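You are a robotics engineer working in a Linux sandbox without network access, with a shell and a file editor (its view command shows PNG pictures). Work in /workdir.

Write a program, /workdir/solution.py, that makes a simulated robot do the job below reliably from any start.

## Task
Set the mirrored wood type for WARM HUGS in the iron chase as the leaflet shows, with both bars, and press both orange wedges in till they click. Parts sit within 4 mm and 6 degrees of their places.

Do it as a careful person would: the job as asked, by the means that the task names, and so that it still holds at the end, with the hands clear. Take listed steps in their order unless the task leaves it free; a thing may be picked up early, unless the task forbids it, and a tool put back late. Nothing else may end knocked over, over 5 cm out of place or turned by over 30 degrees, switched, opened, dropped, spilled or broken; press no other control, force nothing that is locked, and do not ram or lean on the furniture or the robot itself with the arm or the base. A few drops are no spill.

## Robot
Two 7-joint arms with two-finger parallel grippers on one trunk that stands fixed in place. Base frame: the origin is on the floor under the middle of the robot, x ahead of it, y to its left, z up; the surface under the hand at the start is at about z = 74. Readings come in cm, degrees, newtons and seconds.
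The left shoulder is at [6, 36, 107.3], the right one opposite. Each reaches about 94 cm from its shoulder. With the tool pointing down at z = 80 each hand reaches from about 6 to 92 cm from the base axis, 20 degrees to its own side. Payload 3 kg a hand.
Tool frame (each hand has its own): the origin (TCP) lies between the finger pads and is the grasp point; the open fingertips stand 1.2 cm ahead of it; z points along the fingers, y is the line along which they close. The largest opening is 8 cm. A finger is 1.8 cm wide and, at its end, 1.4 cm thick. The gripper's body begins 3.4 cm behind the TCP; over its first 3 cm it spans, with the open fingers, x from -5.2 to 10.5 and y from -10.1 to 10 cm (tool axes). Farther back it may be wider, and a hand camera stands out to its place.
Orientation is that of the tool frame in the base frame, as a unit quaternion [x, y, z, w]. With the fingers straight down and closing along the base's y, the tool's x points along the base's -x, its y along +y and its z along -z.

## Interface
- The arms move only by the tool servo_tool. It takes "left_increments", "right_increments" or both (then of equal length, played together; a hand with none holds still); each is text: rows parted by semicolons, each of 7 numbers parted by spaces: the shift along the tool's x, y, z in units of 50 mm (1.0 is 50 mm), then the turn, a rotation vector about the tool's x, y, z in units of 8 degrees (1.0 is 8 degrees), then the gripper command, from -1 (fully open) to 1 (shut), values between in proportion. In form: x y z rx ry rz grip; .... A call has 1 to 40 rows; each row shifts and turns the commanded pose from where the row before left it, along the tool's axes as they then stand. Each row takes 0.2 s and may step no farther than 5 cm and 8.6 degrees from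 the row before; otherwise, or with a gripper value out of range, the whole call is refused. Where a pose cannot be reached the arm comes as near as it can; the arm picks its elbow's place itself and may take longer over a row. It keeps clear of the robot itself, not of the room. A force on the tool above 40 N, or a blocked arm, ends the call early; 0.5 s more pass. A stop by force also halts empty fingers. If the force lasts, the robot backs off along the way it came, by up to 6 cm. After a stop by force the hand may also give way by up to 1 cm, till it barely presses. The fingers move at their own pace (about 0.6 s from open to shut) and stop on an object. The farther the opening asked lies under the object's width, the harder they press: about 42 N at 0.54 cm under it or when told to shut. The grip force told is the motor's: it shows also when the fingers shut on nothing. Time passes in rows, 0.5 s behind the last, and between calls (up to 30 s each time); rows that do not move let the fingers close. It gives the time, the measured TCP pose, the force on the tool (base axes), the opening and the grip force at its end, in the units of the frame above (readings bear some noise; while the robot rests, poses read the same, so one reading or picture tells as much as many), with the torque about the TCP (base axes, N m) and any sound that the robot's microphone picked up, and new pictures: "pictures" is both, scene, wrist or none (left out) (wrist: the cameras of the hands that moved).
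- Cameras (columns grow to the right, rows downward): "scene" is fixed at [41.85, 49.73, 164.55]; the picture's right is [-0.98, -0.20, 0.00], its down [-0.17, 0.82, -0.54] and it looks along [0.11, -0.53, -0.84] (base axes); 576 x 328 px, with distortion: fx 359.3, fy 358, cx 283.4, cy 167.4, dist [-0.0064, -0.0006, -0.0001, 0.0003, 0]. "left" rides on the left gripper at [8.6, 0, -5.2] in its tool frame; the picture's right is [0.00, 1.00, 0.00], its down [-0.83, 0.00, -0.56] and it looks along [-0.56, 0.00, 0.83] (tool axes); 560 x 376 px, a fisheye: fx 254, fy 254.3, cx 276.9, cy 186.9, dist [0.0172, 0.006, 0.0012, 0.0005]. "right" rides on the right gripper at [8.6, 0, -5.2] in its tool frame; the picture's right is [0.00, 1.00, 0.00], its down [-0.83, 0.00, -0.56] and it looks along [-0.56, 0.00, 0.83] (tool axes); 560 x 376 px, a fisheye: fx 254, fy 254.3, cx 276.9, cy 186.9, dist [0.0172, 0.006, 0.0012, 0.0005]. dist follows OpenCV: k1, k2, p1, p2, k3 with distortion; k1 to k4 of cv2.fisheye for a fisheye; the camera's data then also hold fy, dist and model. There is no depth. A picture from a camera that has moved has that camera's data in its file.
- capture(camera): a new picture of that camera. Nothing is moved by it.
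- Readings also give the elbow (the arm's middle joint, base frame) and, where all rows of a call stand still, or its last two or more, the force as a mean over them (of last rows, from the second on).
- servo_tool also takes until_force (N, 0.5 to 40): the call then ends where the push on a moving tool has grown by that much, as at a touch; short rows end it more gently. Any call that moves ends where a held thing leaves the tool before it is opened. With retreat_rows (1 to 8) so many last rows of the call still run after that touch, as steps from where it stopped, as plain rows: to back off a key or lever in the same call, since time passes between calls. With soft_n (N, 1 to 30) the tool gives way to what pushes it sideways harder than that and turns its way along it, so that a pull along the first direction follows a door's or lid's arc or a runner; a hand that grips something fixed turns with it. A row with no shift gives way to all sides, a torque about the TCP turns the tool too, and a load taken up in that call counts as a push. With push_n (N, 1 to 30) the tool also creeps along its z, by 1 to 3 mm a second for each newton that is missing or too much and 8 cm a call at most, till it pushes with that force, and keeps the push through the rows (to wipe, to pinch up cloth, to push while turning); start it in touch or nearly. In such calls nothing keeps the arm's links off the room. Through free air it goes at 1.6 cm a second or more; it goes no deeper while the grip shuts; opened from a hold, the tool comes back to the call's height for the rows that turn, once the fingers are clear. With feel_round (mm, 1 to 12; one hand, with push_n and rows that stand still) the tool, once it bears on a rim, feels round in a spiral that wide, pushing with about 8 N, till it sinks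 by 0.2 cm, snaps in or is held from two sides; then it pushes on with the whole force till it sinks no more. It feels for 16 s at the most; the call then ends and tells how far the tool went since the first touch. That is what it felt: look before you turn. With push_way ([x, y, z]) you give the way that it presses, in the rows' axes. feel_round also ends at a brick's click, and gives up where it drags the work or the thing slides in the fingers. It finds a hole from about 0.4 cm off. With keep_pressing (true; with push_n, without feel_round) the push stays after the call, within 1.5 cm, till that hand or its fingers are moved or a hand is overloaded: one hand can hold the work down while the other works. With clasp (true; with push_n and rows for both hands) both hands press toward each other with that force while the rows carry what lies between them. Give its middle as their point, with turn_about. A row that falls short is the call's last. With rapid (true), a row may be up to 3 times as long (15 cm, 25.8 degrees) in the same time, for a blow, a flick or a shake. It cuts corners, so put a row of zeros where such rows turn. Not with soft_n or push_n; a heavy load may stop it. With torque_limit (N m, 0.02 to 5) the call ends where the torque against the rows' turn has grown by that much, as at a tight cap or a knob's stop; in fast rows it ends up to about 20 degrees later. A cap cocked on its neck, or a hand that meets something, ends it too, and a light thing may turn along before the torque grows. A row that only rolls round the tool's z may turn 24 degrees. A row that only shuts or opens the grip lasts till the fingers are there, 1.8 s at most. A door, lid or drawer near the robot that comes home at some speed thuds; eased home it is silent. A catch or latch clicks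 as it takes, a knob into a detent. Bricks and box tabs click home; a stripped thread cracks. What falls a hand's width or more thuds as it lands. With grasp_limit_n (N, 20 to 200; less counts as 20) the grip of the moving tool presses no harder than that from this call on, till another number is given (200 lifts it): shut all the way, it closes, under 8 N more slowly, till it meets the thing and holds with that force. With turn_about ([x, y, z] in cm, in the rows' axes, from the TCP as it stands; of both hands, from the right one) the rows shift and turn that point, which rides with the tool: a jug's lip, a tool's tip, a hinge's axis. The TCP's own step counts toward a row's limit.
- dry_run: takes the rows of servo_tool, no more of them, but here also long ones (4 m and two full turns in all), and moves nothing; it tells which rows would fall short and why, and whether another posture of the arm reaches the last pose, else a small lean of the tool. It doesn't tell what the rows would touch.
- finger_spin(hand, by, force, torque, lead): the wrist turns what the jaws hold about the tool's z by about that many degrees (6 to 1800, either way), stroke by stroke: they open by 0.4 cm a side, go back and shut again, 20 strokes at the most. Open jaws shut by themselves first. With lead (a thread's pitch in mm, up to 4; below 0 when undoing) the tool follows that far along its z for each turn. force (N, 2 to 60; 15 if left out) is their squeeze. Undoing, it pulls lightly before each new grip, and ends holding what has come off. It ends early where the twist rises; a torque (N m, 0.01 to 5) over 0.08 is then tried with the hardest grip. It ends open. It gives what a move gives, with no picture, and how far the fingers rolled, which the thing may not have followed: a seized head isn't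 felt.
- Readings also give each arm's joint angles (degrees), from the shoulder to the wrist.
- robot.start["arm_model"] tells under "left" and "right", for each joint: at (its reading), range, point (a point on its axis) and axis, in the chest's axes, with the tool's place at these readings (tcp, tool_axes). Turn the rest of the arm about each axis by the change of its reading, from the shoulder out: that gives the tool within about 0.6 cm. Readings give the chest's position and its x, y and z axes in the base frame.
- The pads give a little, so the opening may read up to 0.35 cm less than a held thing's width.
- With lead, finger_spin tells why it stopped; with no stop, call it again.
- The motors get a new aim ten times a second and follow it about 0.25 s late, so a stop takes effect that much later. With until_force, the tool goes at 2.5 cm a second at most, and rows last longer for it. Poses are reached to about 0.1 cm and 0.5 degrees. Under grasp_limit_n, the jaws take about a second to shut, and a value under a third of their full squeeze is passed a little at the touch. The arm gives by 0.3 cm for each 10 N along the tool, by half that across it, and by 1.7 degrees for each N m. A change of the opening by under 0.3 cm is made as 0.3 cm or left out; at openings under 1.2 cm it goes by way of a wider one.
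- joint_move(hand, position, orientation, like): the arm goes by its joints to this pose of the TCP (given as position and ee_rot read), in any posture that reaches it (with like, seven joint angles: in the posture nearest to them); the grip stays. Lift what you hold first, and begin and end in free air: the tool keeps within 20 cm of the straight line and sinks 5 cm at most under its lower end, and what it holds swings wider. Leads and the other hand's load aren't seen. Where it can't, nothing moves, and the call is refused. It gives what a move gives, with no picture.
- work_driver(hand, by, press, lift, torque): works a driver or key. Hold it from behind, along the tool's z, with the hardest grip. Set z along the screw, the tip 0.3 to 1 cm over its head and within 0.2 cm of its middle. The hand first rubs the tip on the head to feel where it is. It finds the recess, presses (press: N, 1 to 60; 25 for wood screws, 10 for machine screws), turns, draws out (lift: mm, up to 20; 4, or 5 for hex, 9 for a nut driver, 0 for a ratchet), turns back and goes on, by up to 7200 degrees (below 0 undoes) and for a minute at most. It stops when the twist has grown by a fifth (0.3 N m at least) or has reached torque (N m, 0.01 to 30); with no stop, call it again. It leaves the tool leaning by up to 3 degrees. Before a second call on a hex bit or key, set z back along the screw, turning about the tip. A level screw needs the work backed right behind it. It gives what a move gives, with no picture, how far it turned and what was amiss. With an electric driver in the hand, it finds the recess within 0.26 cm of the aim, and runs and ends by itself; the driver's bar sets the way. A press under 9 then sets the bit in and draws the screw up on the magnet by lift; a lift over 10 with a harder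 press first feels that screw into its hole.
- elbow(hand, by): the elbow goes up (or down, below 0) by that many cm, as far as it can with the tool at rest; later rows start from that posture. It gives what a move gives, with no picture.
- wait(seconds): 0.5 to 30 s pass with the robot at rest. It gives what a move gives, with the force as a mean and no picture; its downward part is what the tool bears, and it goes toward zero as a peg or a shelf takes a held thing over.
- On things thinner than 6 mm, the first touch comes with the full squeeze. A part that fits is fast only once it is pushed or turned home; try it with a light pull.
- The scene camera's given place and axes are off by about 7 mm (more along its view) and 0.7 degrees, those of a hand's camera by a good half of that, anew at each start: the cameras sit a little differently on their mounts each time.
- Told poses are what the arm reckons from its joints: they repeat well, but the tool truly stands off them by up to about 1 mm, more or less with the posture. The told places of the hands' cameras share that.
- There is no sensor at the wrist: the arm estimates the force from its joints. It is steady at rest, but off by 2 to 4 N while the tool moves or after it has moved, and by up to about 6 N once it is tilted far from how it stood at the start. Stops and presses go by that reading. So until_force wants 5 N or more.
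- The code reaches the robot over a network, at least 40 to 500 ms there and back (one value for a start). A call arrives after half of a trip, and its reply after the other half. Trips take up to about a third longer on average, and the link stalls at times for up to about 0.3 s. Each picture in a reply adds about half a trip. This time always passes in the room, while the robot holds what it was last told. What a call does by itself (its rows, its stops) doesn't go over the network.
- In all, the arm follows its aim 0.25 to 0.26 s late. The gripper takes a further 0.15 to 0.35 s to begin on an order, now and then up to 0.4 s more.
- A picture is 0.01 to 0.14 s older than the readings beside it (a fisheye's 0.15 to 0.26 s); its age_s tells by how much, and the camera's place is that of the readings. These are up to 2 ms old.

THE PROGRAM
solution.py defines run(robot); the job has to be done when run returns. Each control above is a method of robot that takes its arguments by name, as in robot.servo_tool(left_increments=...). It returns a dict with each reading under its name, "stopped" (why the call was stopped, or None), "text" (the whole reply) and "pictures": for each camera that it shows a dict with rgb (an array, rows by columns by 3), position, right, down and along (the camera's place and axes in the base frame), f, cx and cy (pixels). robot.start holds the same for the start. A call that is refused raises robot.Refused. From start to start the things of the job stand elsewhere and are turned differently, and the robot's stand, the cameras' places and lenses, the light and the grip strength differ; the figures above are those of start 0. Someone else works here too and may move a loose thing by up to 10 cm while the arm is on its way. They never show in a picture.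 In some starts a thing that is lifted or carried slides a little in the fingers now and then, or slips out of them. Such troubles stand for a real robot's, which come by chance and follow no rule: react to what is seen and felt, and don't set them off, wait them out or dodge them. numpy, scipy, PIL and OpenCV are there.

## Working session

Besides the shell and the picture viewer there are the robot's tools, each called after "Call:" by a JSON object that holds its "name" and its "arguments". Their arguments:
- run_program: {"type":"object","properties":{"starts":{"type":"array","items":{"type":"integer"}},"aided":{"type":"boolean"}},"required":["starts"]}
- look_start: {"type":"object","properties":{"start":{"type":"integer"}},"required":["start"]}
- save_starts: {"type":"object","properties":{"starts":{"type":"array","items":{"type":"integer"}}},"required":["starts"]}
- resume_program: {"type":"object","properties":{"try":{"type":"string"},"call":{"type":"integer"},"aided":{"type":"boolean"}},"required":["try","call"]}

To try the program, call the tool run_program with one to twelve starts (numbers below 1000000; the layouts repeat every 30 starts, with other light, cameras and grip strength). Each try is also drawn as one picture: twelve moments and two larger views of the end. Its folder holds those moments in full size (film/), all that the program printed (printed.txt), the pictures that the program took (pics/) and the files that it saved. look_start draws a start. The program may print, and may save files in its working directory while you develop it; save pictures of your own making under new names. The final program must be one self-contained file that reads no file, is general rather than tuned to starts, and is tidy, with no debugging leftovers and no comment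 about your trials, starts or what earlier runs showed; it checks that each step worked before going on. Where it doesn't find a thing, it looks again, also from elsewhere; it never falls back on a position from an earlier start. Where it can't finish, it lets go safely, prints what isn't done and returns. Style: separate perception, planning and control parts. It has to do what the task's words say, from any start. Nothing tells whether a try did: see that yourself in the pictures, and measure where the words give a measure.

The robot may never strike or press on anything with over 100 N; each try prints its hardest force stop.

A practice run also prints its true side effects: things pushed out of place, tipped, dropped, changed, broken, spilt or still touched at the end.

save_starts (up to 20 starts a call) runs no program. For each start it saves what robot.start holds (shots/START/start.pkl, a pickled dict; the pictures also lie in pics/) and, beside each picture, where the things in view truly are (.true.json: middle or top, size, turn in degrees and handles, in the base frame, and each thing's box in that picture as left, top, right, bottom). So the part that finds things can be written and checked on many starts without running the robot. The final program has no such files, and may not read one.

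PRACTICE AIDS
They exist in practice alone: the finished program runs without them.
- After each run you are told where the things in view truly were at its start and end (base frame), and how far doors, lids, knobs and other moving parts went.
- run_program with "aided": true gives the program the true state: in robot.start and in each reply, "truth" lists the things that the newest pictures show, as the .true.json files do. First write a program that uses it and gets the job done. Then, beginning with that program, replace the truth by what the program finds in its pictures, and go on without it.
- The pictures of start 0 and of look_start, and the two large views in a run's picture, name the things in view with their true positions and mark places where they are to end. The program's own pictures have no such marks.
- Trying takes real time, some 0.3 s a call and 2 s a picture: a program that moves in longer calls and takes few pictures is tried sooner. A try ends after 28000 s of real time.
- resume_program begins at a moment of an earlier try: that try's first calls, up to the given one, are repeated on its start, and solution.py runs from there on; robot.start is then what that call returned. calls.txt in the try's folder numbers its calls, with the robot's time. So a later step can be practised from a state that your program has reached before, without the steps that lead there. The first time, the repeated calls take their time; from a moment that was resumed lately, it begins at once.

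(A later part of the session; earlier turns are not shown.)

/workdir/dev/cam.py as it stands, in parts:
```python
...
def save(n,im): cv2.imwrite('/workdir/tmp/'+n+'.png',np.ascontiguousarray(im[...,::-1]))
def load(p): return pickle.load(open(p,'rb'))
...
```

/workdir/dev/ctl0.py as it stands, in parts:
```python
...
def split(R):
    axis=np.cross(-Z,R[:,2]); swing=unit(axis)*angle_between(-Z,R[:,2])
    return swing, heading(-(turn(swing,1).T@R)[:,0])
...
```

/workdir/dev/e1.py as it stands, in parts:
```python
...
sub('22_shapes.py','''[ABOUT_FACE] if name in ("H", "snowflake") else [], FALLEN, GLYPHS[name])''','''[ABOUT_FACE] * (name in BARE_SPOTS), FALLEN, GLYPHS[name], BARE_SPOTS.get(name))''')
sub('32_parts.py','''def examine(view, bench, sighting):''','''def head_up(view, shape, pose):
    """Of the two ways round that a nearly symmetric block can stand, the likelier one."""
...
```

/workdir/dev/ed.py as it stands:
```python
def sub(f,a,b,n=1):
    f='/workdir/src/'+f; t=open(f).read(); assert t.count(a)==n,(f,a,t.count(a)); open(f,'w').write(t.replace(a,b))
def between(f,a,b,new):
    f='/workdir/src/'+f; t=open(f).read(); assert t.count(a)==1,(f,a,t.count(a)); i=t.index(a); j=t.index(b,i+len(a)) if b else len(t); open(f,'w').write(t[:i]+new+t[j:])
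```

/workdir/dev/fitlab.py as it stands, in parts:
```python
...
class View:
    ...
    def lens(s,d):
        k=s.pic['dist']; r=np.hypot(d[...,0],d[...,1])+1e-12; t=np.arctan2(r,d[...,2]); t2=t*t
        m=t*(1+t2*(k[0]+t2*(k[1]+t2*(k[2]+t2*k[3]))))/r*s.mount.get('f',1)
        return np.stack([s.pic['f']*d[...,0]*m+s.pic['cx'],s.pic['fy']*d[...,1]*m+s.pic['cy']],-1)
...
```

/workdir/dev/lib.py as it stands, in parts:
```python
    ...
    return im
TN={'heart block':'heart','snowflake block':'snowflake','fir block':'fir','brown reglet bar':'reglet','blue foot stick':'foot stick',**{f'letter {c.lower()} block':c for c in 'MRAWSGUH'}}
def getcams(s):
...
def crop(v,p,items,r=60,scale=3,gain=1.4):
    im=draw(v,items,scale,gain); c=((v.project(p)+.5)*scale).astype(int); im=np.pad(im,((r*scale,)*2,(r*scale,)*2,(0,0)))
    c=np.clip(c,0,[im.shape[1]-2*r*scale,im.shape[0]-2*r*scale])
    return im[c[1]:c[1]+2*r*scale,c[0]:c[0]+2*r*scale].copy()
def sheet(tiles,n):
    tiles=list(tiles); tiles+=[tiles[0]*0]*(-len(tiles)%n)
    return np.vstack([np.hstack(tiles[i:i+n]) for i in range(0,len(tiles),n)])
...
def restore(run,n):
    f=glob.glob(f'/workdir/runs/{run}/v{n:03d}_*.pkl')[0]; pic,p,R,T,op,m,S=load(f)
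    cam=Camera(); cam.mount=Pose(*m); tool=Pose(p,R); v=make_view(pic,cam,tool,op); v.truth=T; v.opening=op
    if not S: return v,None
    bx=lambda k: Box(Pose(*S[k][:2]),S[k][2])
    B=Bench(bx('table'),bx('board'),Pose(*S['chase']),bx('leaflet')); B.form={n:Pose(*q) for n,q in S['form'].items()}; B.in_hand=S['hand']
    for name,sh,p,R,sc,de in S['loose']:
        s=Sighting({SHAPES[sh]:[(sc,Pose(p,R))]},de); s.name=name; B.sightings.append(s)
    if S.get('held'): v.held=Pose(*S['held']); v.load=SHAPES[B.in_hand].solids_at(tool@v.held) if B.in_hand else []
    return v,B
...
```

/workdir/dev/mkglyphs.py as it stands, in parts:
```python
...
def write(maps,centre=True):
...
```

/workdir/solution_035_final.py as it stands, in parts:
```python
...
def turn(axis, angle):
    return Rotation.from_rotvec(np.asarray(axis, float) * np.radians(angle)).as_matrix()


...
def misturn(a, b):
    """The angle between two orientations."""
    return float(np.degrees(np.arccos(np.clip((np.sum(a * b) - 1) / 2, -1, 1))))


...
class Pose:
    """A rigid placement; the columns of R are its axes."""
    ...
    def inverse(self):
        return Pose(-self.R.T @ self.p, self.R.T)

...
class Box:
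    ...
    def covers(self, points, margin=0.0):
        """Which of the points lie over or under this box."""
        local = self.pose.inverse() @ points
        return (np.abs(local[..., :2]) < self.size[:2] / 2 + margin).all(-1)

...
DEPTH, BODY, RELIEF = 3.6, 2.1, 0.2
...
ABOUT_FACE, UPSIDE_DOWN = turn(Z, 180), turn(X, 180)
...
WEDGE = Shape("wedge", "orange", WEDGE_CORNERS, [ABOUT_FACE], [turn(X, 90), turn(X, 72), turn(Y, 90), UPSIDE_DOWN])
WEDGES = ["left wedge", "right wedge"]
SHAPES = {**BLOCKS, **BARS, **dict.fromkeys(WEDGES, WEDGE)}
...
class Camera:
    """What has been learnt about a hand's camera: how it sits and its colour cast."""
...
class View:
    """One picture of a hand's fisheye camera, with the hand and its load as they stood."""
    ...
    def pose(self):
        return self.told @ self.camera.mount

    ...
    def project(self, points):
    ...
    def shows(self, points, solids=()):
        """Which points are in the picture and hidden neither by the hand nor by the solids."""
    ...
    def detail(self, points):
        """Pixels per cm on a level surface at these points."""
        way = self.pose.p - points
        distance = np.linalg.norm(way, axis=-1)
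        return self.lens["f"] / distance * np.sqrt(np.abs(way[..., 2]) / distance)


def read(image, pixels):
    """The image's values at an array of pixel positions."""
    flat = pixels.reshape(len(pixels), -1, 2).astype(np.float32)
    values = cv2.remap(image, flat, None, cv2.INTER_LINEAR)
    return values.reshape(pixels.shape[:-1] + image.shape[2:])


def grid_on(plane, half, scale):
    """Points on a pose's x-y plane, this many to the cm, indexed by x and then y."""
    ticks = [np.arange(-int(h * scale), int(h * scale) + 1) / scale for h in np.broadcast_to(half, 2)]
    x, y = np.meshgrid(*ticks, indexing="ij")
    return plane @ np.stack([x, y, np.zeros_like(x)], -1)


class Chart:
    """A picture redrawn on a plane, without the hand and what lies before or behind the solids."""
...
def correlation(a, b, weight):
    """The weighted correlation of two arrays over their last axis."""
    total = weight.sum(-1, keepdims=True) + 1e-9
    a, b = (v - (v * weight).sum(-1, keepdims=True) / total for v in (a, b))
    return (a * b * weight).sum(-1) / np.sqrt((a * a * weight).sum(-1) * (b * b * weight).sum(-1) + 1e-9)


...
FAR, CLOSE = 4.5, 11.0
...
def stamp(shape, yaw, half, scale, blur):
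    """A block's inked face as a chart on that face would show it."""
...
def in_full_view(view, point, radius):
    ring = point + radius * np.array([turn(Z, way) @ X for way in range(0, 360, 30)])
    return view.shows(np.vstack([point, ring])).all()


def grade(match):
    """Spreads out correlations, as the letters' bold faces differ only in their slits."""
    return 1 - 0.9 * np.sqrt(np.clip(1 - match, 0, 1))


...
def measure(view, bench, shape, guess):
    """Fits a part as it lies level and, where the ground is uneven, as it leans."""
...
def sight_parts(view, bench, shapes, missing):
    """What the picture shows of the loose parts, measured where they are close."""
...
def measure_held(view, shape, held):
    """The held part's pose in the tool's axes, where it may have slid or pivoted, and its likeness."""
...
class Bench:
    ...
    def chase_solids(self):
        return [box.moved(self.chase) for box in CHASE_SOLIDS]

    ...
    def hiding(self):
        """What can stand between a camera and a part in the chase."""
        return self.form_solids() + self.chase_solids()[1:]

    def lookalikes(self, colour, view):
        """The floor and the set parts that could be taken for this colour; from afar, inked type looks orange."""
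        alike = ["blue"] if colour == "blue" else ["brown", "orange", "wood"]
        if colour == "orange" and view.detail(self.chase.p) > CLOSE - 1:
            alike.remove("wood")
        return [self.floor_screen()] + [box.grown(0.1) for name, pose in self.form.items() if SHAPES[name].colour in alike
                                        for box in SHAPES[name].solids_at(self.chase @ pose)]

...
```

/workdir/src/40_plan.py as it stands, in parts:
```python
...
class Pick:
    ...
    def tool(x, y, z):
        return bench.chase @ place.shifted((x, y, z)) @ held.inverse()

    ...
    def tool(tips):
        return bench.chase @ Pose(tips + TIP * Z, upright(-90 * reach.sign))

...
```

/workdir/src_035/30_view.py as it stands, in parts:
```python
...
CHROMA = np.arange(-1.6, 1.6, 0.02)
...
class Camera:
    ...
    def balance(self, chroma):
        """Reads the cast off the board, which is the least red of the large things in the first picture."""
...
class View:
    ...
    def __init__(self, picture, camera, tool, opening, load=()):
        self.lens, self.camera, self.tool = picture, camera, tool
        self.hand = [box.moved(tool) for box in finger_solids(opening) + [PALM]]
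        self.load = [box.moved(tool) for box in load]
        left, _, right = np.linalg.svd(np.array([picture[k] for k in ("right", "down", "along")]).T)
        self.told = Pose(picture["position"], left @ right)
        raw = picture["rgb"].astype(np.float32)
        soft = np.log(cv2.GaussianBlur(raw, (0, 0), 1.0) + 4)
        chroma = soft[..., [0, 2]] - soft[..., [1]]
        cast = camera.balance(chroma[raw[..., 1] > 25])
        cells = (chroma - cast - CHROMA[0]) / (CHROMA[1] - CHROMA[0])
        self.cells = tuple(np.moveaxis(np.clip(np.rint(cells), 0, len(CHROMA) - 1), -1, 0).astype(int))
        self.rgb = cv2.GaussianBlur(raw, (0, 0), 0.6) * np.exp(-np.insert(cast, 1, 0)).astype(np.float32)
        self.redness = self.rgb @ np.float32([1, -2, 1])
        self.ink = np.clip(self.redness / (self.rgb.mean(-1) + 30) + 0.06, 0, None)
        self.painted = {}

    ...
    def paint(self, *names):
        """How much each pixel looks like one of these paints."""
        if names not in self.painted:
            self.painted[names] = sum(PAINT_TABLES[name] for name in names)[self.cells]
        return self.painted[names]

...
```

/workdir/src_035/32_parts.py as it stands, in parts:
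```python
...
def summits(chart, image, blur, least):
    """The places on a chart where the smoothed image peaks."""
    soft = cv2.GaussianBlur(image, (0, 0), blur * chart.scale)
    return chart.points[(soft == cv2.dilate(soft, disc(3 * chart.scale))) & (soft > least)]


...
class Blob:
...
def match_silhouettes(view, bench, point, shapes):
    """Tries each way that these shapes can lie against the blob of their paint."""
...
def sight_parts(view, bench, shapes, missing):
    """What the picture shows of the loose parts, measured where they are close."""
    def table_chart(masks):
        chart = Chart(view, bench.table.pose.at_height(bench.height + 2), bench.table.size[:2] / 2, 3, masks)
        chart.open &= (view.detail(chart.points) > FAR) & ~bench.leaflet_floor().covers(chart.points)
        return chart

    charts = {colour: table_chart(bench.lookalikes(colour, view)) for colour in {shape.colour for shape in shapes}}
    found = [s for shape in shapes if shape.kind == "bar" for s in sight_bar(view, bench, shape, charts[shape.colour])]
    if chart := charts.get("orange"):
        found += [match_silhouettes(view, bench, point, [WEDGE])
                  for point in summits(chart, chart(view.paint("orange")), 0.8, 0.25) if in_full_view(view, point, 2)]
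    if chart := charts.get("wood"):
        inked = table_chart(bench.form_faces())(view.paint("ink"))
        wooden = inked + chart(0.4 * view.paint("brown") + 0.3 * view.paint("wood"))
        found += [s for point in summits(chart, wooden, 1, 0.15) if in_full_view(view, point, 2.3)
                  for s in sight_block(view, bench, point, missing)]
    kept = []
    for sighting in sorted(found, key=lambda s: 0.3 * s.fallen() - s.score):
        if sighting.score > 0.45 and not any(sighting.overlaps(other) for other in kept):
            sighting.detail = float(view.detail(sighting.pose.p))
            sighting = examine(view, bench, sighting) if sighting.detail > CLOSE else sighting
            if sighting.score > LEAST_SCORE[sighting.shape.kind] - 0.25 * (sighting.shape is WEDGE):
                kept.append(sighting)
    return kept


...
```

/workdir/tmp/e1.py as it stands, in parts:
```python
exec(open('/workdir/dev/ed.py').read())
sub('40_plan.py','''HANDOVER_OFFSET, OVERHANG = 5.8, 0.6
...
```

```bash
cd /workdir && grep -l "h.pkl" dev/*.py; cat dev/t_h1.py
```

```text
dev/collect.py
dev/t_h1.py
dev/t_h2.py
dev/t_h3.py
dev/t_h4.py
dev/t_poly.py
exec(open('/workdir/dev/lib.py').read())
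from multiprocessing import Pool
import re
jobs=[]
for log in sorted(glob.glob('runs/0*/log.txt')):
    run=log.split('/')[1]; n=0
    if not glob.glob(f'runs/{run}/v001*'): continue
    for l in open(log):
        w=l.split()
        if len(w)>2 and w[1]=='view': n=int(w[2])
        if len(w)>3 and w[1] in('SIGHT','HOLD','SET') and w[2] in('H','snowflake') and w[3]!='none': jobs.append((run,n,w[1],w[2]))
jobs=list(dict.fromkeys(jobs))
def f(j):
    run,n,kind,name=j
    v,B=restore(run,n); t=[t for t in v.truth or [] if t['name']==TN_[name]]
    if not t or t[0]['tilt']>8: return None
    t=t[0]; sh=SHAPES[name]; guess=Pose(np.array(t['centre'])-0.15*Z,turn(Z,t['yaw']))
    if kind=='HOLD':
        sc,h=measure_held(v,sh,sh.twin_near(v.held,v.tool.R.T@guess.R)); pose=v.tool@h
    else:
        B.form.pop(name,None); sc,pose=measure(v,B,sh,guess)
    ch=Chart(v,pose@Pose((0,0,BODY/2+RELIEF)),2.0,40)
    eye=pose.inverse()@v.pose.p
    return dict(j=j,sc=sc,eye=eye,rgb=ch(v.rgb) if False else read(v.rgb,ch.pixels),ink=read(v.ink,ch.pixels),open=ch.open,cast=v.camera.cast)
TN_={v:k for k,v in TN.items()}
with Pool(2) as P: R=[r for r in P.map(f,jobs) if r]
pickle.dump(R,open('tmp/h.pkl','wb')); print(len(jobs),len(R))
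```

```bash
cd /workdir && cat > dev/t_s1.py <<'EOF'
exec(open('/workdir/dev/lib.py').read())
from multiprocessing import Pool
jobs=[]
for log in sorted(glob.glob('runs/0*/log.txt')):
    run=log.split('/')[1]; n=0
    if not glob.glob(f'runs/{run}/v001*'): continue
    for l in open(log):
        w=l.split()
        if len(w)>2 and w[1]=='view': n=int(w[2])
        if len(w)>3 and w[1] in('SIGHT','HOLD','SET') and w[2]=='S' and w[3]!='none': jobs.append((run,n,w[1]))
jobs=list(dict.fromkeys(jobs))
def f(j):
  try:
    run,n,kind=j; name='S'
    v,B=restore(run,n); t=[t for t in v.truth or [] if t['name']=='letter s block']
    if not t or t[0]['tilt']>8: return None
    t=t[0]; sh=SHAPES[name]; out=[]
    for flip in (0,180):
        guess=Pose(np.array(t['centre'])-0.15*Z,turn(Z,t['yaw']+flip))
        if kind=='HOLD':
            h=min((v.held@Pose(R=R) for R in (np.eye(3),ABOUT_FACE)),key=lambda h: misturn(v.tool.R@h.R,guess.R))
            sc,h=measure_held(v,sh,h); pose=v.tool@h
        else:
            B.form.pop(name,None); sc,pose=measure(v,B,sh,guess)
        ch=Chart(v,pose@Pose((0,0,BODY/2+RELIEF)),2.0,20)
        out.append(dict(sc=sc,eye=pose.inverse()@v.pose.p,rgb=read(v.rgb,ch.pixels),ink=read(v.ink,ch.pixels),open=ch.open,pose=(pose.p,pose.R),detail=v.detail(pose.p)))
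    return dict(j=j,fits=out,cast=v.camera.cast)
  except Exception as e: print(j,repr(e))
with Pool(2) as P: R=[r for r in P.map(f,jobs) if r]
pickle.dump(R,open('tmp/s.pkl','wb')); print(len(jobs),len(R))
EOF
OMP_NUM_THREADS=1 python dev/t_s1.py 2>&1 | tail -5
cat > tmp/t5.py <<'EOF'
exec(open('/workdir/dev/lib.py').read())
R=pickle.load(open('tmp/s.pkl','rb')); tiles=[]
big=lambda im: cv2.resize(np.clip(im,0,255).astype(np.uint8),None,fx=3,fy=3,interpolation=cv2.INTER_NEAREST)
g3=lambda a: np.repeat(a[...,None],3,-1)
for kind in ('SIGHT','HOLD','SET'):
    G=[r for r in R if r['j'][2]==kind and r['fits'][0]['sc']>0.75 and r['fits'][0]['detail']>11]
    d=np.array([r['fits'][0]['sc']-r['fits'][1]['sc'] for r in G]); print(kind,len(G),'%.3f %.3f'%(d.mean(),d.std()),np.sort(d)[:6]*100)
    if kind=='SIGHT':
        nm=lambda f: f['ink']/np.percentile(f['ink'][22:58,10:70],80)
        A=np.array([nm(r['fits'][0]) for r in G]); Bk=np.array([nm(r['fits'][1]) for r in G]); D=A-Bk
        D2=A-A[:,::-1,::-1]
        tiles+=[big(g3(A.mean(0)*220)),big(g3(Bk.mean(0)*220)),big(g3(128+D.mean(0)*400)),big(g3(128+40*D.mean(0)/(D.std(0)+0.02))),big(g3(128+D2.mean(0)*400)),big(g3(128+40*D2.mean(0)/(D2.std(0)+0.02)))]
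        for i in np.argsort(d)[:6]: tiles.append(big(G[i]['fits'][0]['rgb'])); print(G[i]['j'],G[i]['fits'][0]['eye'])
        for i in np.argsort(d)[:6]: tiles.append(big(g3(nm(G[i]['fits'][0])*200)))
save('a',sheet(tiles,6))
EOF
python tmp/t5.py
```

```text
522 507
SIGHT 100 0.034 0.012 [0.03 0.74 0.76 0.89 1.01 1.33]
('038_start4015', 62, 'SIGHT') [ 0.05  8.67 12.12]
('022_start82', 57, 'SIGHT') [ 0.06  8.36 11.8 ]
('020_start39', 53, 'SIGHT') [ 7.29  4.35 11.57]
('017_start40', 56, 'SIGHT') [ 8.86  0.11 11.53]
('022_start72', 59, 'SIGHT') [ 8.52  0.54 11.97]
('038_start4010', 53, 'SIGHT') [ 9.16  0.03 11.97]
HOLD 90 0.045 0.017 [-1.11 -0.7  -0.21 -0.06  0.61  0.92]
SET 308 0.044 0.013 [1.18 1.26 1.48 1.66 1.72 1.72]
```

View /workdir/tmp/a.png

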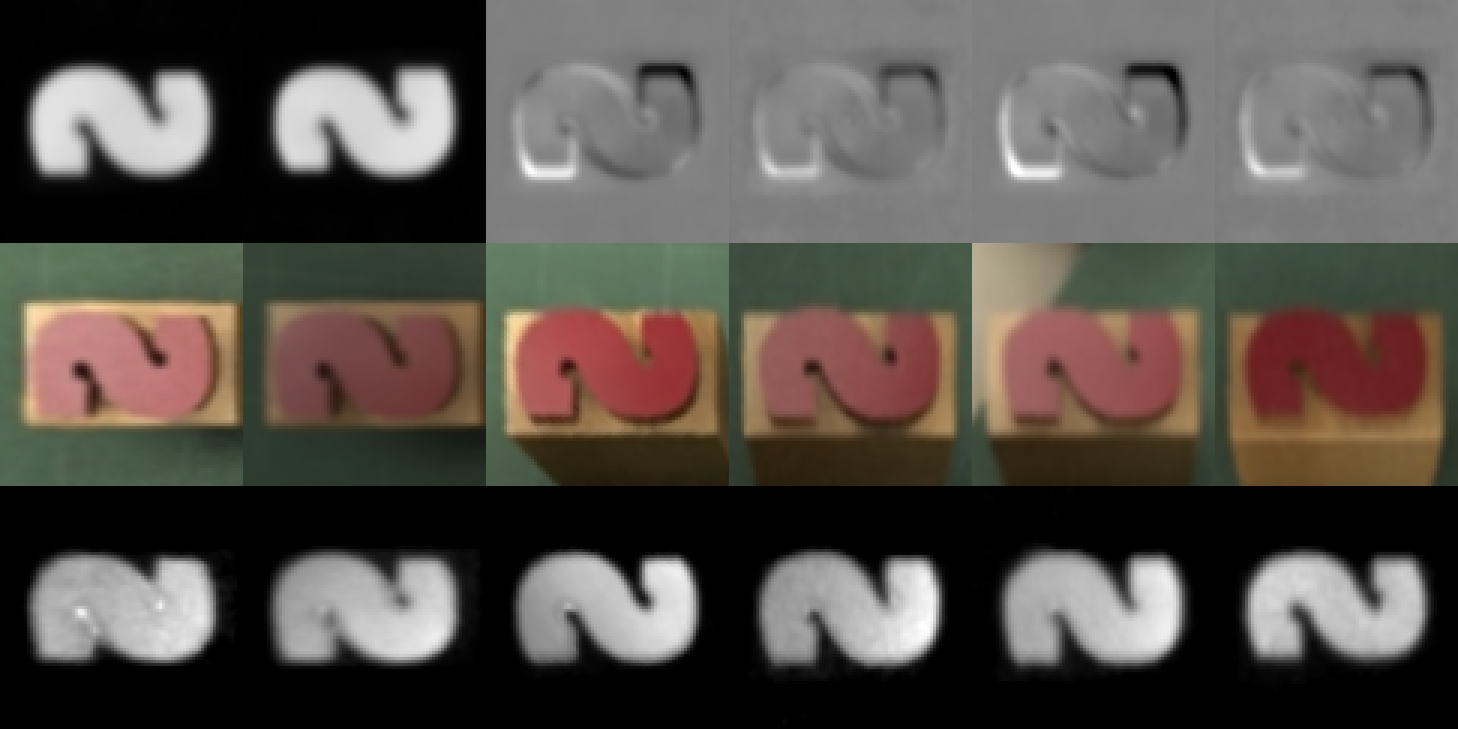

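```bash
cd /workdir && cat > tmp/t6.py <<'EOF'
exec(open('/workdir/dev/lib.py').read())
R=pickle.load(open('tmp/s.pkl','rb'))
sh=SHAPES['S']; st=stamp(sh,0,2.0,20,0.075); P=grid_on(Pose(),2.0,20)
face=(np.abs(P[...,:2])<sh.size[:2]/2+0.05).all(-1)
red=lambda f: f['rgb']@np.float32([1,-2,1])
def corr(im,f,s=st): return float(grade(correlation(im.ravel(),s.ravel(),(face&f['open']).ravel())))*0.7
def local(im):
    m=(st+st[::-1,::-1])/2
    g=lambda a: cv2.GaussianBlur(a.astype(np.float32),(0,0),8)
    inn=(m>0.9); out=(m<0.1)&face
    hi=g(im*inn)/(g(inn)+1e-6); lo=g(im*out)/(g(out)+1e-6)
    return np.clip((im-lo)/(hi-lo+1e-6),0,1)
for kind in ('SIGHT','HOLD','SET'):
    G=[r for r in R if r['j'][2]==kind and r['fits'][0]['sc']>0.75 and r['fits'][0]['detail']>11]
    print(kind,len(G))
    def rep(nm,d): d=np.array(d); print('   %-14s mean %.3f sd %.3f z %.1f'%(nm,d.mean(),d.std(),d.mean()/d.std()),np.sort(d)[:5]/d.mean())
    rep('score',[r['fits'][0]['sc']-r['fits'][1]['sc'] for r in G])
    for nm,fn in (('ink',lambda f:f['ink']),('red',red),('red+',lambda f:np.clip(red(f),0,None)),('ink local',lambda f:local(f['ink'])),('red local',lambda f:local(red(f)))):
        rep(nm,[corr(fn(r['fits'][0]),r['fits'][0])-corr(fn(r['fits'][1]),r['fits'][1]) for r in G])
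    # spot test under either fit
    N=lambda f: cv2.blur(red(f),(2+1,2+1))/np.percentile(red(f)[face],75)
    A=np.array([N(r['fits'][0]) for r in G]); Bk=np.array([N(r['fits'][1])[::-1,::-1] for r in G])
    D=np.concatenate([A,Bk]); D=D[:,::-1,::-1]-D
    z=D.mean(0)/(D.std(0)+1e-3)*face
    for k in np.argsort(-z.ravel())[:4]:
        i,j=np.unravel_index(k,z.shape); print('   spot',P[i,j,:2],'z %.1f mean %.2f'%(z[i,j],D[:,i,j].mean()),np.sort(D[:,i,j])[:4])
EOF
python tmp/t6.py
```

```text
SIGHT 100
   score          mean 0.034 sd 0.012 z 2.9 [0.01 0.22 0.22 0.26 0.3 ]
   ink            mean 0.026 sd 0.010 z 2.6 [-0.14  0.01  0.02  0.11  0.14]
   red            mean 0.021 sd 0.009 z 2.4 [-0.25 -0.2   0.18  0.19  0.21]
   red+           mean 0.026 sd 0.011 z 2.4 [-0.24 -0.21 -0.03  0.12  0.16]
   ink local      mean 0.028 sd 0.008 z 3.4 [0.21 0.32 0.38 0.43 0.58]
   red local      mean 0.025 sd 0.009 z 2.6 [-0.19  0.07  0.27  0.28  0.3 ]
   spot [-0.8  1.3] z 2.2 mean 0.31 [-0.07 -0.03 -0.03  0.03]
   spot [-0.85  1.25] z 2.1 mean 0.31 [-0.08 -0.01 -0.01  0.  ]
   spot [-0.85  1.3 ] z 2.1 mean 0.30 [-0.07 -0.04 -0.01 -0.01]
   spot [-0.8   1.35] z 2.1 mean 0.28 [-0.07 -0.05 -0.03 -0.02]
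HOLD 90
   score          mean 0.045 sd 0.017 z 2.7 [-0.25 -0.16 -0.05 -0.01  0.14]
   ink            mean 0.035 sd 0.014 z 2.5 [-0.34 -0.07  0.03  0.05  0.07]
   red            mean 0.030 sd 0.012 z 2.6 [-0.46 -0.25 -0.05  0.03  0.17]
   red+           mean 0.032 sd 0.013 z 2.6 [-0.32 -0.26 -0.02  0.13  0.13]
   ink local      mean 0.036 sd 0.014 z 2.6 [-0.26 -0.25 -0.02  0.05  0.06]
   red local      mean 0.030 sd 0.010 z 2.9 [-0.28 -0.13 -0.04  0.24  0.29]
   spot [-0.85  1.3 ] z 2.6 mean 0.57 [-0.41 -0.27 -0.17 -0.1 ]
   spot [-0.85  1.35] z 2.6 mean 0.52 [-0.35 -0.2  -0.07 -0.01]
   spot [-0.85  0.6 ] z 2.6 mean 0.48 [-0.25 -0.16 -0.11 -0.08]
   spot [-0.85  1.25] z 2.5 mean 0.58 [-0.43 -0.33 -0.27 -0.21]
SET 308
   score          mean 0.044 sd 0.013 z 3.5 [0.27 0.29 0.34 0.38 0.39]
   ink            mean 0.031 sd 0.006 z 5.4 [0.42 0.49 0.49 0.51 0.52]
   red            mean 0.032 sd 0.006 z 5.6 [0.49 0.5  0.51 0.52 0.55]
   red+           mean 0.033 sd 0.006 z 5.7 [0.5  0.5  0.5  0.51 0.52]
   ink local      mean 0.035 sd 0.008 z 4.4 [0.27 0.31 0.35 0.37 0.39]
   red local      mean 0.035 sd 0.007 z 4.8 [0.35 0.38 0.38 0.41 0.41]
   spot [-0.75  1.2 ] z 3.2 mean 0.24 [0.   0.04 0.07 0.08]
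   spot [-0.8  1.2] z 3.1 mean 0.26 [-0.02  0.02  0.03  0.05]
   spot [-0.75  1.25] z 3.1 mean 0.26 [0.02 0.03 0.06 0.07]
   spot [-0.8   1.15] z 3.0 mean 0.25 [-0.03 -0.    0.04  0.04]
```

```bash
cd /workdir && cat > dev/t_wd.py <<'EOF'
exec(open('/workdir/dev/lib.py').read())
from multiprocessing import Pool
import re
jobs=[]
for log in sorted(glob.glob('runs/0*/log.txt')):
    run=log.split('/')[1]; n=0; on=False
    if not glob.glob(f'runs/{run}/v001*') or int(run[:3])<16: continue
    for l in open(log):
        w=l.split()
        if len(w)>2 and w[1]=='view':
            n=int(w[2])
            if on: jobs.append((run,n))
        if ' SET foot stick' in l: on=True
def f(j):
  try:
    run,n=j; v,B=restore(run,n)
    if not v.truth or 'foot stick' not in B.form or B.in_hand: return None
    for w in WEDGES: B.form.pop(w,None)
    T=[t for t in v.truth if 'wedge' in t['name']]
    S=sight_parts(v,B,[WEDGE],[]); out=[]
    for t in T:
        p=np.array(t['centre'])
        if v.detail(p)<FAR+1 or not in_full_view(v,p,2.2) or not v.shows((p+0.9*Z)[None],B.hiding())[0]: continue
        s=[s for s in S if np.linalg.norm(s.pose.p-p)<1.5]
        slot=bool(B.chase_solids()[0].covers(p,0))
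        out.append((float(v.detail(p)),slot,s[0].score if s else 0,np.linalg.norm(s[0].pose.p-p) if s else 9,read(v.lens['rgb'],v.project(p+0.6*Z)[None,None])[0,0],p))
    fp=[(s.pose.p,s.score,s.detail) for s in S if all(np.linalg.norm(s.pose.p-t['centre'])>2 for t in T)]
    return j,out,fp
  except Exception as e: print(j,repr(e))
with Pool(2) as P: R=[r for r in P.map(f,jobs,8) if r]
pickle.dump(R,open(f'tmp/wd_{sys.argv[1]}.pkl','wb'))
for nm,sel in (('far',lambda o:o[0]<CLOSE and not o[1]),('close',lambda o:o[0]>=CLOSE and not o[1]),('slot far',lambda o:o[0]<CLOSE and o[1]),('slot close',lambda o:o[0]>=CLOSE and o[1])):
    O=[o for r in R for o in r[1] if sel(o)]
    print(nm,len(O),'missed',sum(o[2]==0 for o in O),'low',sum(0<o[2]<0.62 for o in O),'mean score %.3f'%np.mean([o[2] for o in O if o[2]]),'off>0.4',sum(0.4<o[3]<9 for o in O))
print('false',sum(len(r[2]) for r in R),'in',len(R),[(r[0],round(float(x[1]),2),round(x[2],1)) for r in R for x in r[2]][:8])
EOF
time OMP_NUM_THREADS=1 python dev/t_wd.py base 2>&1 | tail -8
```

```text
far 79 missed 11 low 0 mean score 0.851 off>0.4 11
close 596 missed 15 low 4 mean score 0.879 off>0.4 1
slot far 354 missed 59 low 1 mean score 0.847 off>0.4 271
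slot close 730 missed 29 low 99 mean score 0.720 off>0.4 98
false 22 in 1340 [(('017_start34', 90), 0.77, 8.4), (('017_start43', 93), 0.38, 21.1), (('018_start54', 87), 0.72, 4.7), (('019_start30', 112), 0.61, 15.5), (('019_start30', 123), 0.82, 7.5), (('019_start30', 126), 0.56, 15.2), (('019_start30', 137), 0.53, 13.6), (('019_start30', 139), 0.61, 7.9)]
real	7m42.884s
user	14m41.655s
sys	0m2.551s
```

```bash
cd /workdir && cat > tmp/t7.py <<'EOF'
exec(open('/workdir/dev/lib.py').read())
R=pickle.load(open('tmp/wd_base.pkl','rb')); tiles=[]
M=[(r[0],o) for r in R for o in r[1] if o[2]==0 and (not o[1] or o[0]>=CLOSE)]
M.sort(key=lambda m:(m[1][1],m[0]))
M=[m for m in M if not m[1][1]]+[m for m in M if m[1][1]][::2]
for j,o in M[:40]:
    v,B=restore(*j); im=crop(v,o[5],[],r=40,scale=2,gain=1)
    cv2.putText(im,'%s:%d d%d'%(j[0][1:].replace('_start','/'),j[1],o[0]),(2,12),0,0.4,(255,255,0),1); cv2.putText(im,str(o[4].tolist()),(2,154),0,0.4,(255,255,0),1); tiles.append(im)
save('a',sheet(tiles,10))
EOF
python tmp/t7.py
```

```text
(no output)
```

View /workdir/tmp/a.png

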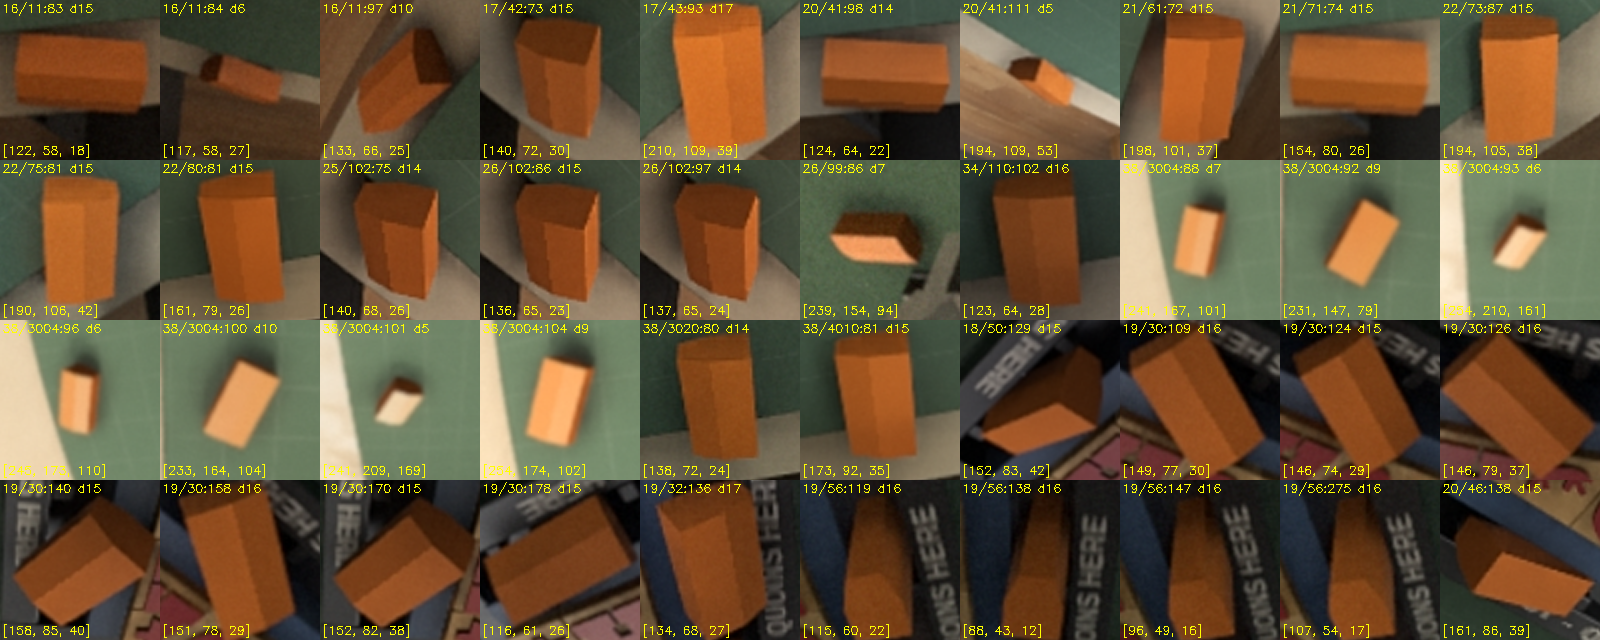

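```bash
cd /workdir && python - <<'EOF'
t=open('dev/lib.py').read()
t=t.replace("""    cam=Camera(); cam.mount=Pose(*m); tool=Pose(p,R); v=make_view""","""    cam=primed(run,f.split('_')[-1]); cam.mount=Pose(*m); tool=Pose(p,R); v=make_view""")
t+='''
_PRIMED={}
def primed(run,tail):
    if (run,tail) not in _PRIMED:
        cam=Camera()
        for f in sorted(glob.glob(f'/workdir/runs/{run}/v*_{tail}'))[:3]:
            pic,p,R=load(f)[:3]; View(pic,cam,Pose(p,R),8)
        _PRIMED[run,tail]=(cam.green,cam.cast)
    cam=Camera(); cam.green,cam.cast=_PRIMED[run,tail]; return cam
'''
open('dev/lib.py','w').write(t)
EOF
cat > tmp/t8.py <<'EOF'
exec(open('/workdir/dev/lib.py').read())
R=pickle.load(open('tmp/wd_base.pkl','rb'))
A=np.array([o[4] for r in R for o in r[1] if o[0]>9],float)
c=np.log((A[:,[0,2]]+4)/(A[:,[1]]+4))
for lo in range(60,260,20):
    m=(A[:,0]>=lo)&(A[:,0]<lo+20)
    if m.sum()>2: print(lo,m.sum(),np.percentile(c[m,0],[2,25,50,75]),np.percentile(c[m,1],[25,50,75,98]))
S=pickle.load(open('tmp/s.pkl','rb'))
A=np.array([r['fits'][0]['rgb'][38:43,72:74].mean((0,1)) if r['fits'][0]['eye'][1]>0 else r['fits'][0]['rgb'][38:43,6:8].mean((0,1)) for r in S if r['j'][2]!='HOLD'])
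c=np.log((A[:,[0,2]]+4)/(A[:,[1]]+4)); print('wood')
for lo in range(60,260,20):
    m=(A[:,0]>=lo)&(A[:,0]<lo+20)
    if m.sum()>2: print(lo,m.sum(),np.percentile(c[m,0],[2,25,50,75,98]),np.percentile(c[m,1],[25,50,75]))
EOF
python tmp/t8.py
```

```text
60 29 [0.57 0.62 0.65 0.67] [-1.05 -0.96 -0.83 -0.73]
80 74 [0.48 0.58 0.61 0.63] [-0.9  -0.83 -0.69 -0.49]
100 139 [0.5  0.59 0.61 0.63] [-0.93 -0.79 -0.66 -0.44]
120 228 [0.44 0.58 0.62 0.64] [-0.87 -0.77 -0.64 -0.4 ]
140 320 [0.44 0.54 0.59 0.63] [-0.81 -0.68 -0.52 -0.38]
160 274 [0.43 0.52 0.57 0.61] [-0.76 -0.65 -0.51 -0.36]
180 175 [0.39 0.5  0.55 0.59] [-0.75 -0.61 -0.47 -0.28]
200 129 [0.38 0.48 0.54 0.58] [-0.79 -0.59 -0.44 -0.3 ]
220 85 [0.35 0.46 0.49 0.56] [-0.75 -0.54 -0.43 -0.31]
240 34 [0.32 0.39 0.47 0.52] [-0.74 -0.51 -0.4  -0.29]
wood
60 23 [0.25 0.27 0.28 0.3  0.4 ] [-0.47 -0.43 -0.41]
80 129 [0.23 0.25 0.26 0.27 0.31] [-0.43 -0.41 -0.39]
100 117 [0.21 0.24 0.25 0.27 0.3 ] [-0.42 -0.41 -0.39]
120 75 [0.19 0.24 0.25 0.28 0.32] [-0.43 -0.4  -0.38]
140 42 [0.19 0.23 0.24 0.26 0.31] [-0.43 -0.4  -0.37]
160 15 [0.16 0.2  0.25 0.27 0.29] [-0.47 -0.41 -0.33]
180 6 [0.16 0.17 0.18 0.19 0.22] [-0.33 -0.29 -0.27]
```

```bash
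cd /workdir && python - <<'EOF'
t=open('dev/t_wd.py').read()
t=t.replace("def f(j):","""if len(sys.argv)>2:
    R0=pickle.load(open('tmp/wd_base.pkl','rb')); jobs=[r[0] for i,r in enumerate(R0) if i%12==0 or r[2] or any(o[2]==0 for o in r[1]) or '3004' in r[0][0] or '4014' in r[0][0]]
def f(j):""")
open('dev/t_wd.py','w').write(t)
EOF
OMP_NUM_THREADS=1 python dev/t_wd.py a sub 2>&1 | tail -8
cat > tmp/e2.py <<'EOF'
exec(open('/workdir/dev/ed.py').read())
sub('30_view.py','''        cast = camera.balance(chroma[raw[..., 1] > 25])
        cells = (chroma - cast - CHROMA[0]) / (CHROMA[1] - CHROMA[0])
''','''        cast = camera.balance(chroma[raw[..., 1] > 25])
        chroma -= cast
        chroma[..., 0] *= 1 + np.clip(raw[..., 0] / 200 - 1, 0, None)  # a very bright red comes out too pale
        cells = (chroma - CHROMA[0]) / (CHROMA[1] - CHROMA[0])
''')
sub('32_parts.py','''    if chart := charts.get("orange"):
        found += [match_silhouettes(view, bench, point, [WEDGE])
                  for point in summits(chart, chart(view.paint("orange")), 0.8, 0.25) if in_full_view(view, point, 2)]
''','''    if chart := charts.get("orange"):
        # In glare a wedge looks brown, which tells it apart once all else is set.
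        orange = view.paint("orange") if len(charts) > 1 else view.paint("orange", "brown")
        found += [match_silhouettes(view, bench, point, [WEDGE])
                  for point in summits(chart, chart(orange), 0.8, 0.25) if in_full_view(view, point, 2)]
''')
EOF
python tmp/e2.py; OMP_NUM_THREADS=1 python dev/t_wd.py b sub 2>&1 | tail -8
```

```text
far 18 missed 11 low 0 mean score 0.817 off>0.4 2
close 117 missed 15 low 1 mean score 0.870 off>0.4 0
slot far 115 missed 59 low 1 mean score 0.837 off>0.4 53
slot close 116 missed 27 low 19 mean score 0.708 off>0.4 18
false 22 in 269 [(('017_start34', 90), 0.77, 8.4), (('017_start43', 93), 0.38, 21.1), (('018_start54', 87), 0.72, 4.7), (('019_start30', 112), 0.61, 15.5), (('019_start30', 123), 0.82, 7.5), (('019_start30', 126), 0.56, 15.2), (('019_start30', 137), 0.53, 13.6), (('019_start30', 139), 0.61, 7.9)]
far 18 missed 5 low 0 mean score 0.831 off>0.4 0
close 117 missed 15 low 0 mean score 0.875 off>0.4 0
slot far 115 missed 51 low 1 mean score 0.839 off>0.4 62
slot close 116 missed 22 low 20 mean score 0.706 off>0.4 20
false 198 in 269 [(('016_start0', 73), 0.36, 14.6), (('016_start0', 73), 0.49, 12.9), (('016_start11', 82), 0.53, 12.6), (('016_start11', 82), 0.35, 13.1), (('016_start11', 82), 0.46, 13.8), (('016_start11', 82), 0.38, 14.0), (('016_start11', 82), 0.3, 12.3), (('016_start11', 82), 0.56, 11.0)]
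```

```bash
cd /workdir && cat > tmp/t9.py <<'EOF'
exec(open('/workdir/dev/lib.py').read())
for run,n in (('038_start3020',80),('022_start80',81),('021_start61',72),('017_start42',73)):
    v,B=restore(run,n)
    T=[t['centre'] for t in v.truth if 'wedge' in t['name']]
    print(run,n,T,'table front',B.table.pose.p[0]-B.table.size[0]/2,'op',v.opening,B.in_hand)
    print('   ',[(s.pose.p,s.score) for s in sight_parts(v,B,[WEDGE],[])])
    os.system(f"grep -A2 -B1 'view {n} ' runs/{run}/log.txt | cut -c1-150")
EOF
python -u tmp/t9.py
```

```text
038_start3020 80 [[44.5, 6.0, 75.3], [34.9, 11.7, 75.3]] table front 30.0 op 7.97 None
    []
 718.9    . l [34.92 11.73 81.82] [-0.04  0.02 -0.01] 0.3 F [ 0.9 -1.9  0.6] w 7.97 J -23/13/54 E 34/137    
 718.9 view 80 left
 718.9 TWO left wedge 0.82 [34.95 11.71 75.32] vs truth [0.05 0.01 0.02] yaw -0.5 tilt 89/90
 718.9 PICK left wedge left move [34.96 11.72 76.32] ([-1.06  0.62  0.  ] -96.54) 50.00
022_start80 81 [[44.5, 6.0, 75.3], [34.9, 11.7, 75.3]] table front 30.0 op 7.99 None
    []
 761.2    . l [34.94 11.67 81.86] [0.03 0.07 0.01] 0.4 F [1.2 0.2 0.9] w 7.99 J -17/11/50 E 33/137    
 761.2 view 81 left
 761.2 TWO left wedge 0.82 [34.91 11.61 75.35] vs truth [ 0.01 -0.09  0.05] yaw -0.6 tilt 89/90
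 761.2 PICK left wedge left move [34.92 11.63 76.35] ([-0.93  0.8   0.  ] -96.55) 50.00
021_start61 72 [[50.3, 7.3, 75.3], [36.5, -9.2, 74.7]] table front 35.0 op 7.97 None
    [(array([ 37.59, -10.24,  75.94]), 0.4038092205927861)]
 609.3    . r [36.54 -9.17 81.28] [ 0.01 -0.02  0.06] 0.1 F [1.  0.5 1.6] w 7.97 J 0/13/35 E -31/136    
 609.3 view 72 right
 609.3 TWO left wedge 0.85 [36.54 -9.2  74.73] vs truth [ 0.04 -0.    0.03] yaw -0.6 tilt 89/90
 609.3 PICK left wedge right move [36.22 -9.28 75.68] ([  3.94 -15.84   0.  ] 13.37) 53.00
017_start42 73 [[32.7, 16.3, 75.1], [49.4, -26.0, 75.3]] table front 30.0 op 8.0 None
    []
 713.5    . l [32.75 16.33 81.09] [ 0.01  0.03 -0.03] 0.1 F [-0.2 -0.1 -0.3] w 8.00 J -12/5/43 E 32/138    
 713.5 view 73 left
 713.5 SIGHT left wedge 0.94 20.27 [ 49.36 -26.08  75.27] -109.67 90.00 vs truth [-0.04 -0.08 -0.03] yaw 0.3 tilt 90/90 [0.94, 0.66, 0.64, 0.54, 0.54]
 715.5    . l [32.75 16.33 89.96] [-0.03  0.05 -0.03] 0.3 F [ 0.9 -0.4 -0.7] w 8.00 J -3/-24/48 E 29/138    
```

```bash
cd /workdir && cat > tmp/e3.py <<'EOF'
exec(open('/workdir/dev/ed.py').read())
between('32_parts.py','''        # In glare a wedge looks brown''','''    if chart := charts.get("wood")''','''        orange = chart(view.paint("orange"))
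        if len(charts) == 1:  # in glare a wedge looks brown, which gives it away once all else is set
            orange += table_chart(bench.lookalikes("brown", view))(view.paint("brown"))
        found += [match_silhouettes(view, bench, point, [WEDGE])
                  for point in summits(chart, orange, 0.8, 0.25) if in_full_view(view, point, 2)]
''')
EOF
python tmp/e3.py; OMP_NUM_THREADS=1 python dev/t_wd.py b sub 2>&1 | tail -8; cat > tmp/t10.py <<'EOF'
import pickle,numpy as np
A={r[0]:r for r in pickle.load(open('tmp/wd_a.pkl','rb'))}; B={r[0]:r for r in pickle.load(open('tmp/wd_b.pkl','rb'))}
for j in B:
    if len(B[j][2])>len(A[j][2]): print('fp',j,[(x[0].round(1),round(float(x[1]),2),round(x[2],1)) for x in B[j][2]])
    for a,b in zip(A[j][1],B[j][1]):
        if b[2]==0 and a[2]>0 or (b[2]==0 and b[0]>11 and b[1]) or (b[2]==0 and '3004' in j[0] and not b[1]): print('miss',j,round(b[0],1),b[1],a[2]>0,b[4],end=' | ')
EOF
python tmp/t10.py
```

```text
far 18 missed 5 low 0 mean score 0.831 off>0.4 0
close 117 missed 15 low 0 mean score 0.875 off>0.4 0
slot far 115 missed 51 low 0 mean score 0.840 off>0.4 61
slot close 116 missed 25 low 19 mean score 0.707 off>0.4 18
false 23 in 269 [(('017_start34', 90), 0.77, 8.4), (('017_start43', 93), 0.37, 21.1), (('018_start54', 87), 0.73, 4.7), (('019_start30', 112), 0.61, 15.5), (('019_start30', 123), 0.82, 7.5), (('019_start30', 126), 0.56, 15.2), (('019_start30', 137), 0.53, 13.6), (('019_start30', 139), 0.61, 7.9)]
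miss ('018_start50', 129) 15.1 True False [152  83  42] | miss ('019_start30', 109) 11.1 True False [146  76  30] | miss ('019_start30', 109) 16.4 True False [149  77  30] | miss ('019_start30', 112) 16.4 True False [161  85  39] | miss ('019_start30', 124) 15.2 True False [146  74  29] | miss ('019_start30', 126) 11.7 True False [138  71  28] | miss ('019_start30', 126) 16.2 True False [146  79  37] | miss ('019_start30', 137) 16.0 True False [149  81  41] | miss ('019_start30', 140) 15.3 True False [158  85  40] | miss ('019_start30', 155) 15.2 True False [159  85  39] | miss ('019_start30', 158) 17.0 True False [151  78  29] | miss ('019_start30', 168) 15.8 True False [143  76  36] | miss ('019_start30', 170) 15.3 True False [152  82  38] | miss ('019_start30', 174) 15.8 True False [141  74  32] | miss ('019_start30', 178) 15.8 True False [116  61  26] | miss ('019_start32', 130) 14.7 True False [139  73  34] | miss ('019_start32', 136) 17.3 True False [134  68  27] | miss ('019_start56', 104) 16.9 True False [118  63  22] | miss ('019_start56', 119) 17.0 True False [115  60  22] | miss ('019_start56', 137) 16.1 True False [57 27  7] | miss ('019_start56', 138) 16.7 True False [88 43 12] | miss ('019_start56', 141) 17.1 True False [114  61  20] | miss ('019_start56', 275) 16.1 True False [107  54  17] | miss ('020_start41', 106) 15.7 True False [170  91  42] | miss ('020_start46', 138) 15.6 True False [161  86  39] | fp ('022_start82', 93) [(array([66.5, 14.6, 75.7]), 0.73, 4.6)]
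miss ('038_start3004', 93) 6.3 False False [254 210 161] | miss ('038_start3004', 101) 5.6 False False [241 209 169] | 
```

```bash
cd /workdir && for d in runs/0*_start{25,55,85,115}; do [ -f $d/log.txt ] && echo $d && grep -E "PICK reglet|DRAG reglet|SETBACK reglet|TWO reglet" $d/log.txt | cut -c1-150; done; cat dev/t_plan.py | head -40
```

```text
exec(open('/workdir/dev/lib.py').read())
os.chdir('/workdir')
for s in [int(a) for a in sys.argv[1:]] or (0,2,4,5,9,11,16,17,22,24,25,29):
    cams,V,B=getbench(s); t0=time.time()
    for v in V: B.notice(v)
    print('START',s,'%.1fs'%(time.time()-t0),'missing',[n for n in PLACES if not B.sighting(n)],'extra',[(x.shape.kind,x.pose.p,round(x.score,2)) for x in B.sightings if not x.name]); line=''
    for n in PLACES:
        if not B.sighting(n): continue
        pose=B.sighting(n).guesses[SHAPES[n]][0][1]; t0=time.time(); line+=' | '+n+':'
        for k in range(4):
            pk=next(plan_picks(B,n,pose),None); lk=next(plan_looks(B,SHAPES[n],pose.p,pk),None)
            if not lk: line+=' NOLOOK'
            if not pk: line+=' NONE'; break
            line+=' %s%s%.0f'%(pk.reach.side[0].upper(),pk.purpose,pk.cost); B.forget(n)
            if not plan_route(B,pk.reach,pk.reach.park,pk.tool,pk.opening,[]): line+=' NOROUTE'
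            if pk.purpose=='set': L=plan_setting(B,pk.reach,n,pk.held,0); break
            if pk.purpose=='roll': break
            st=next(plan_stopovers(B,pk.reach,n,pk.held,pk.tool,pk.purpose,True),None)
            if not st: line+=' NOSTOP'; break
            pose=st[1]
        B.form[n]=PLACES[n]; dt=time.time()-t0
        if dt>3: line+=' (%.0fs)'%dt
    print(line)
```

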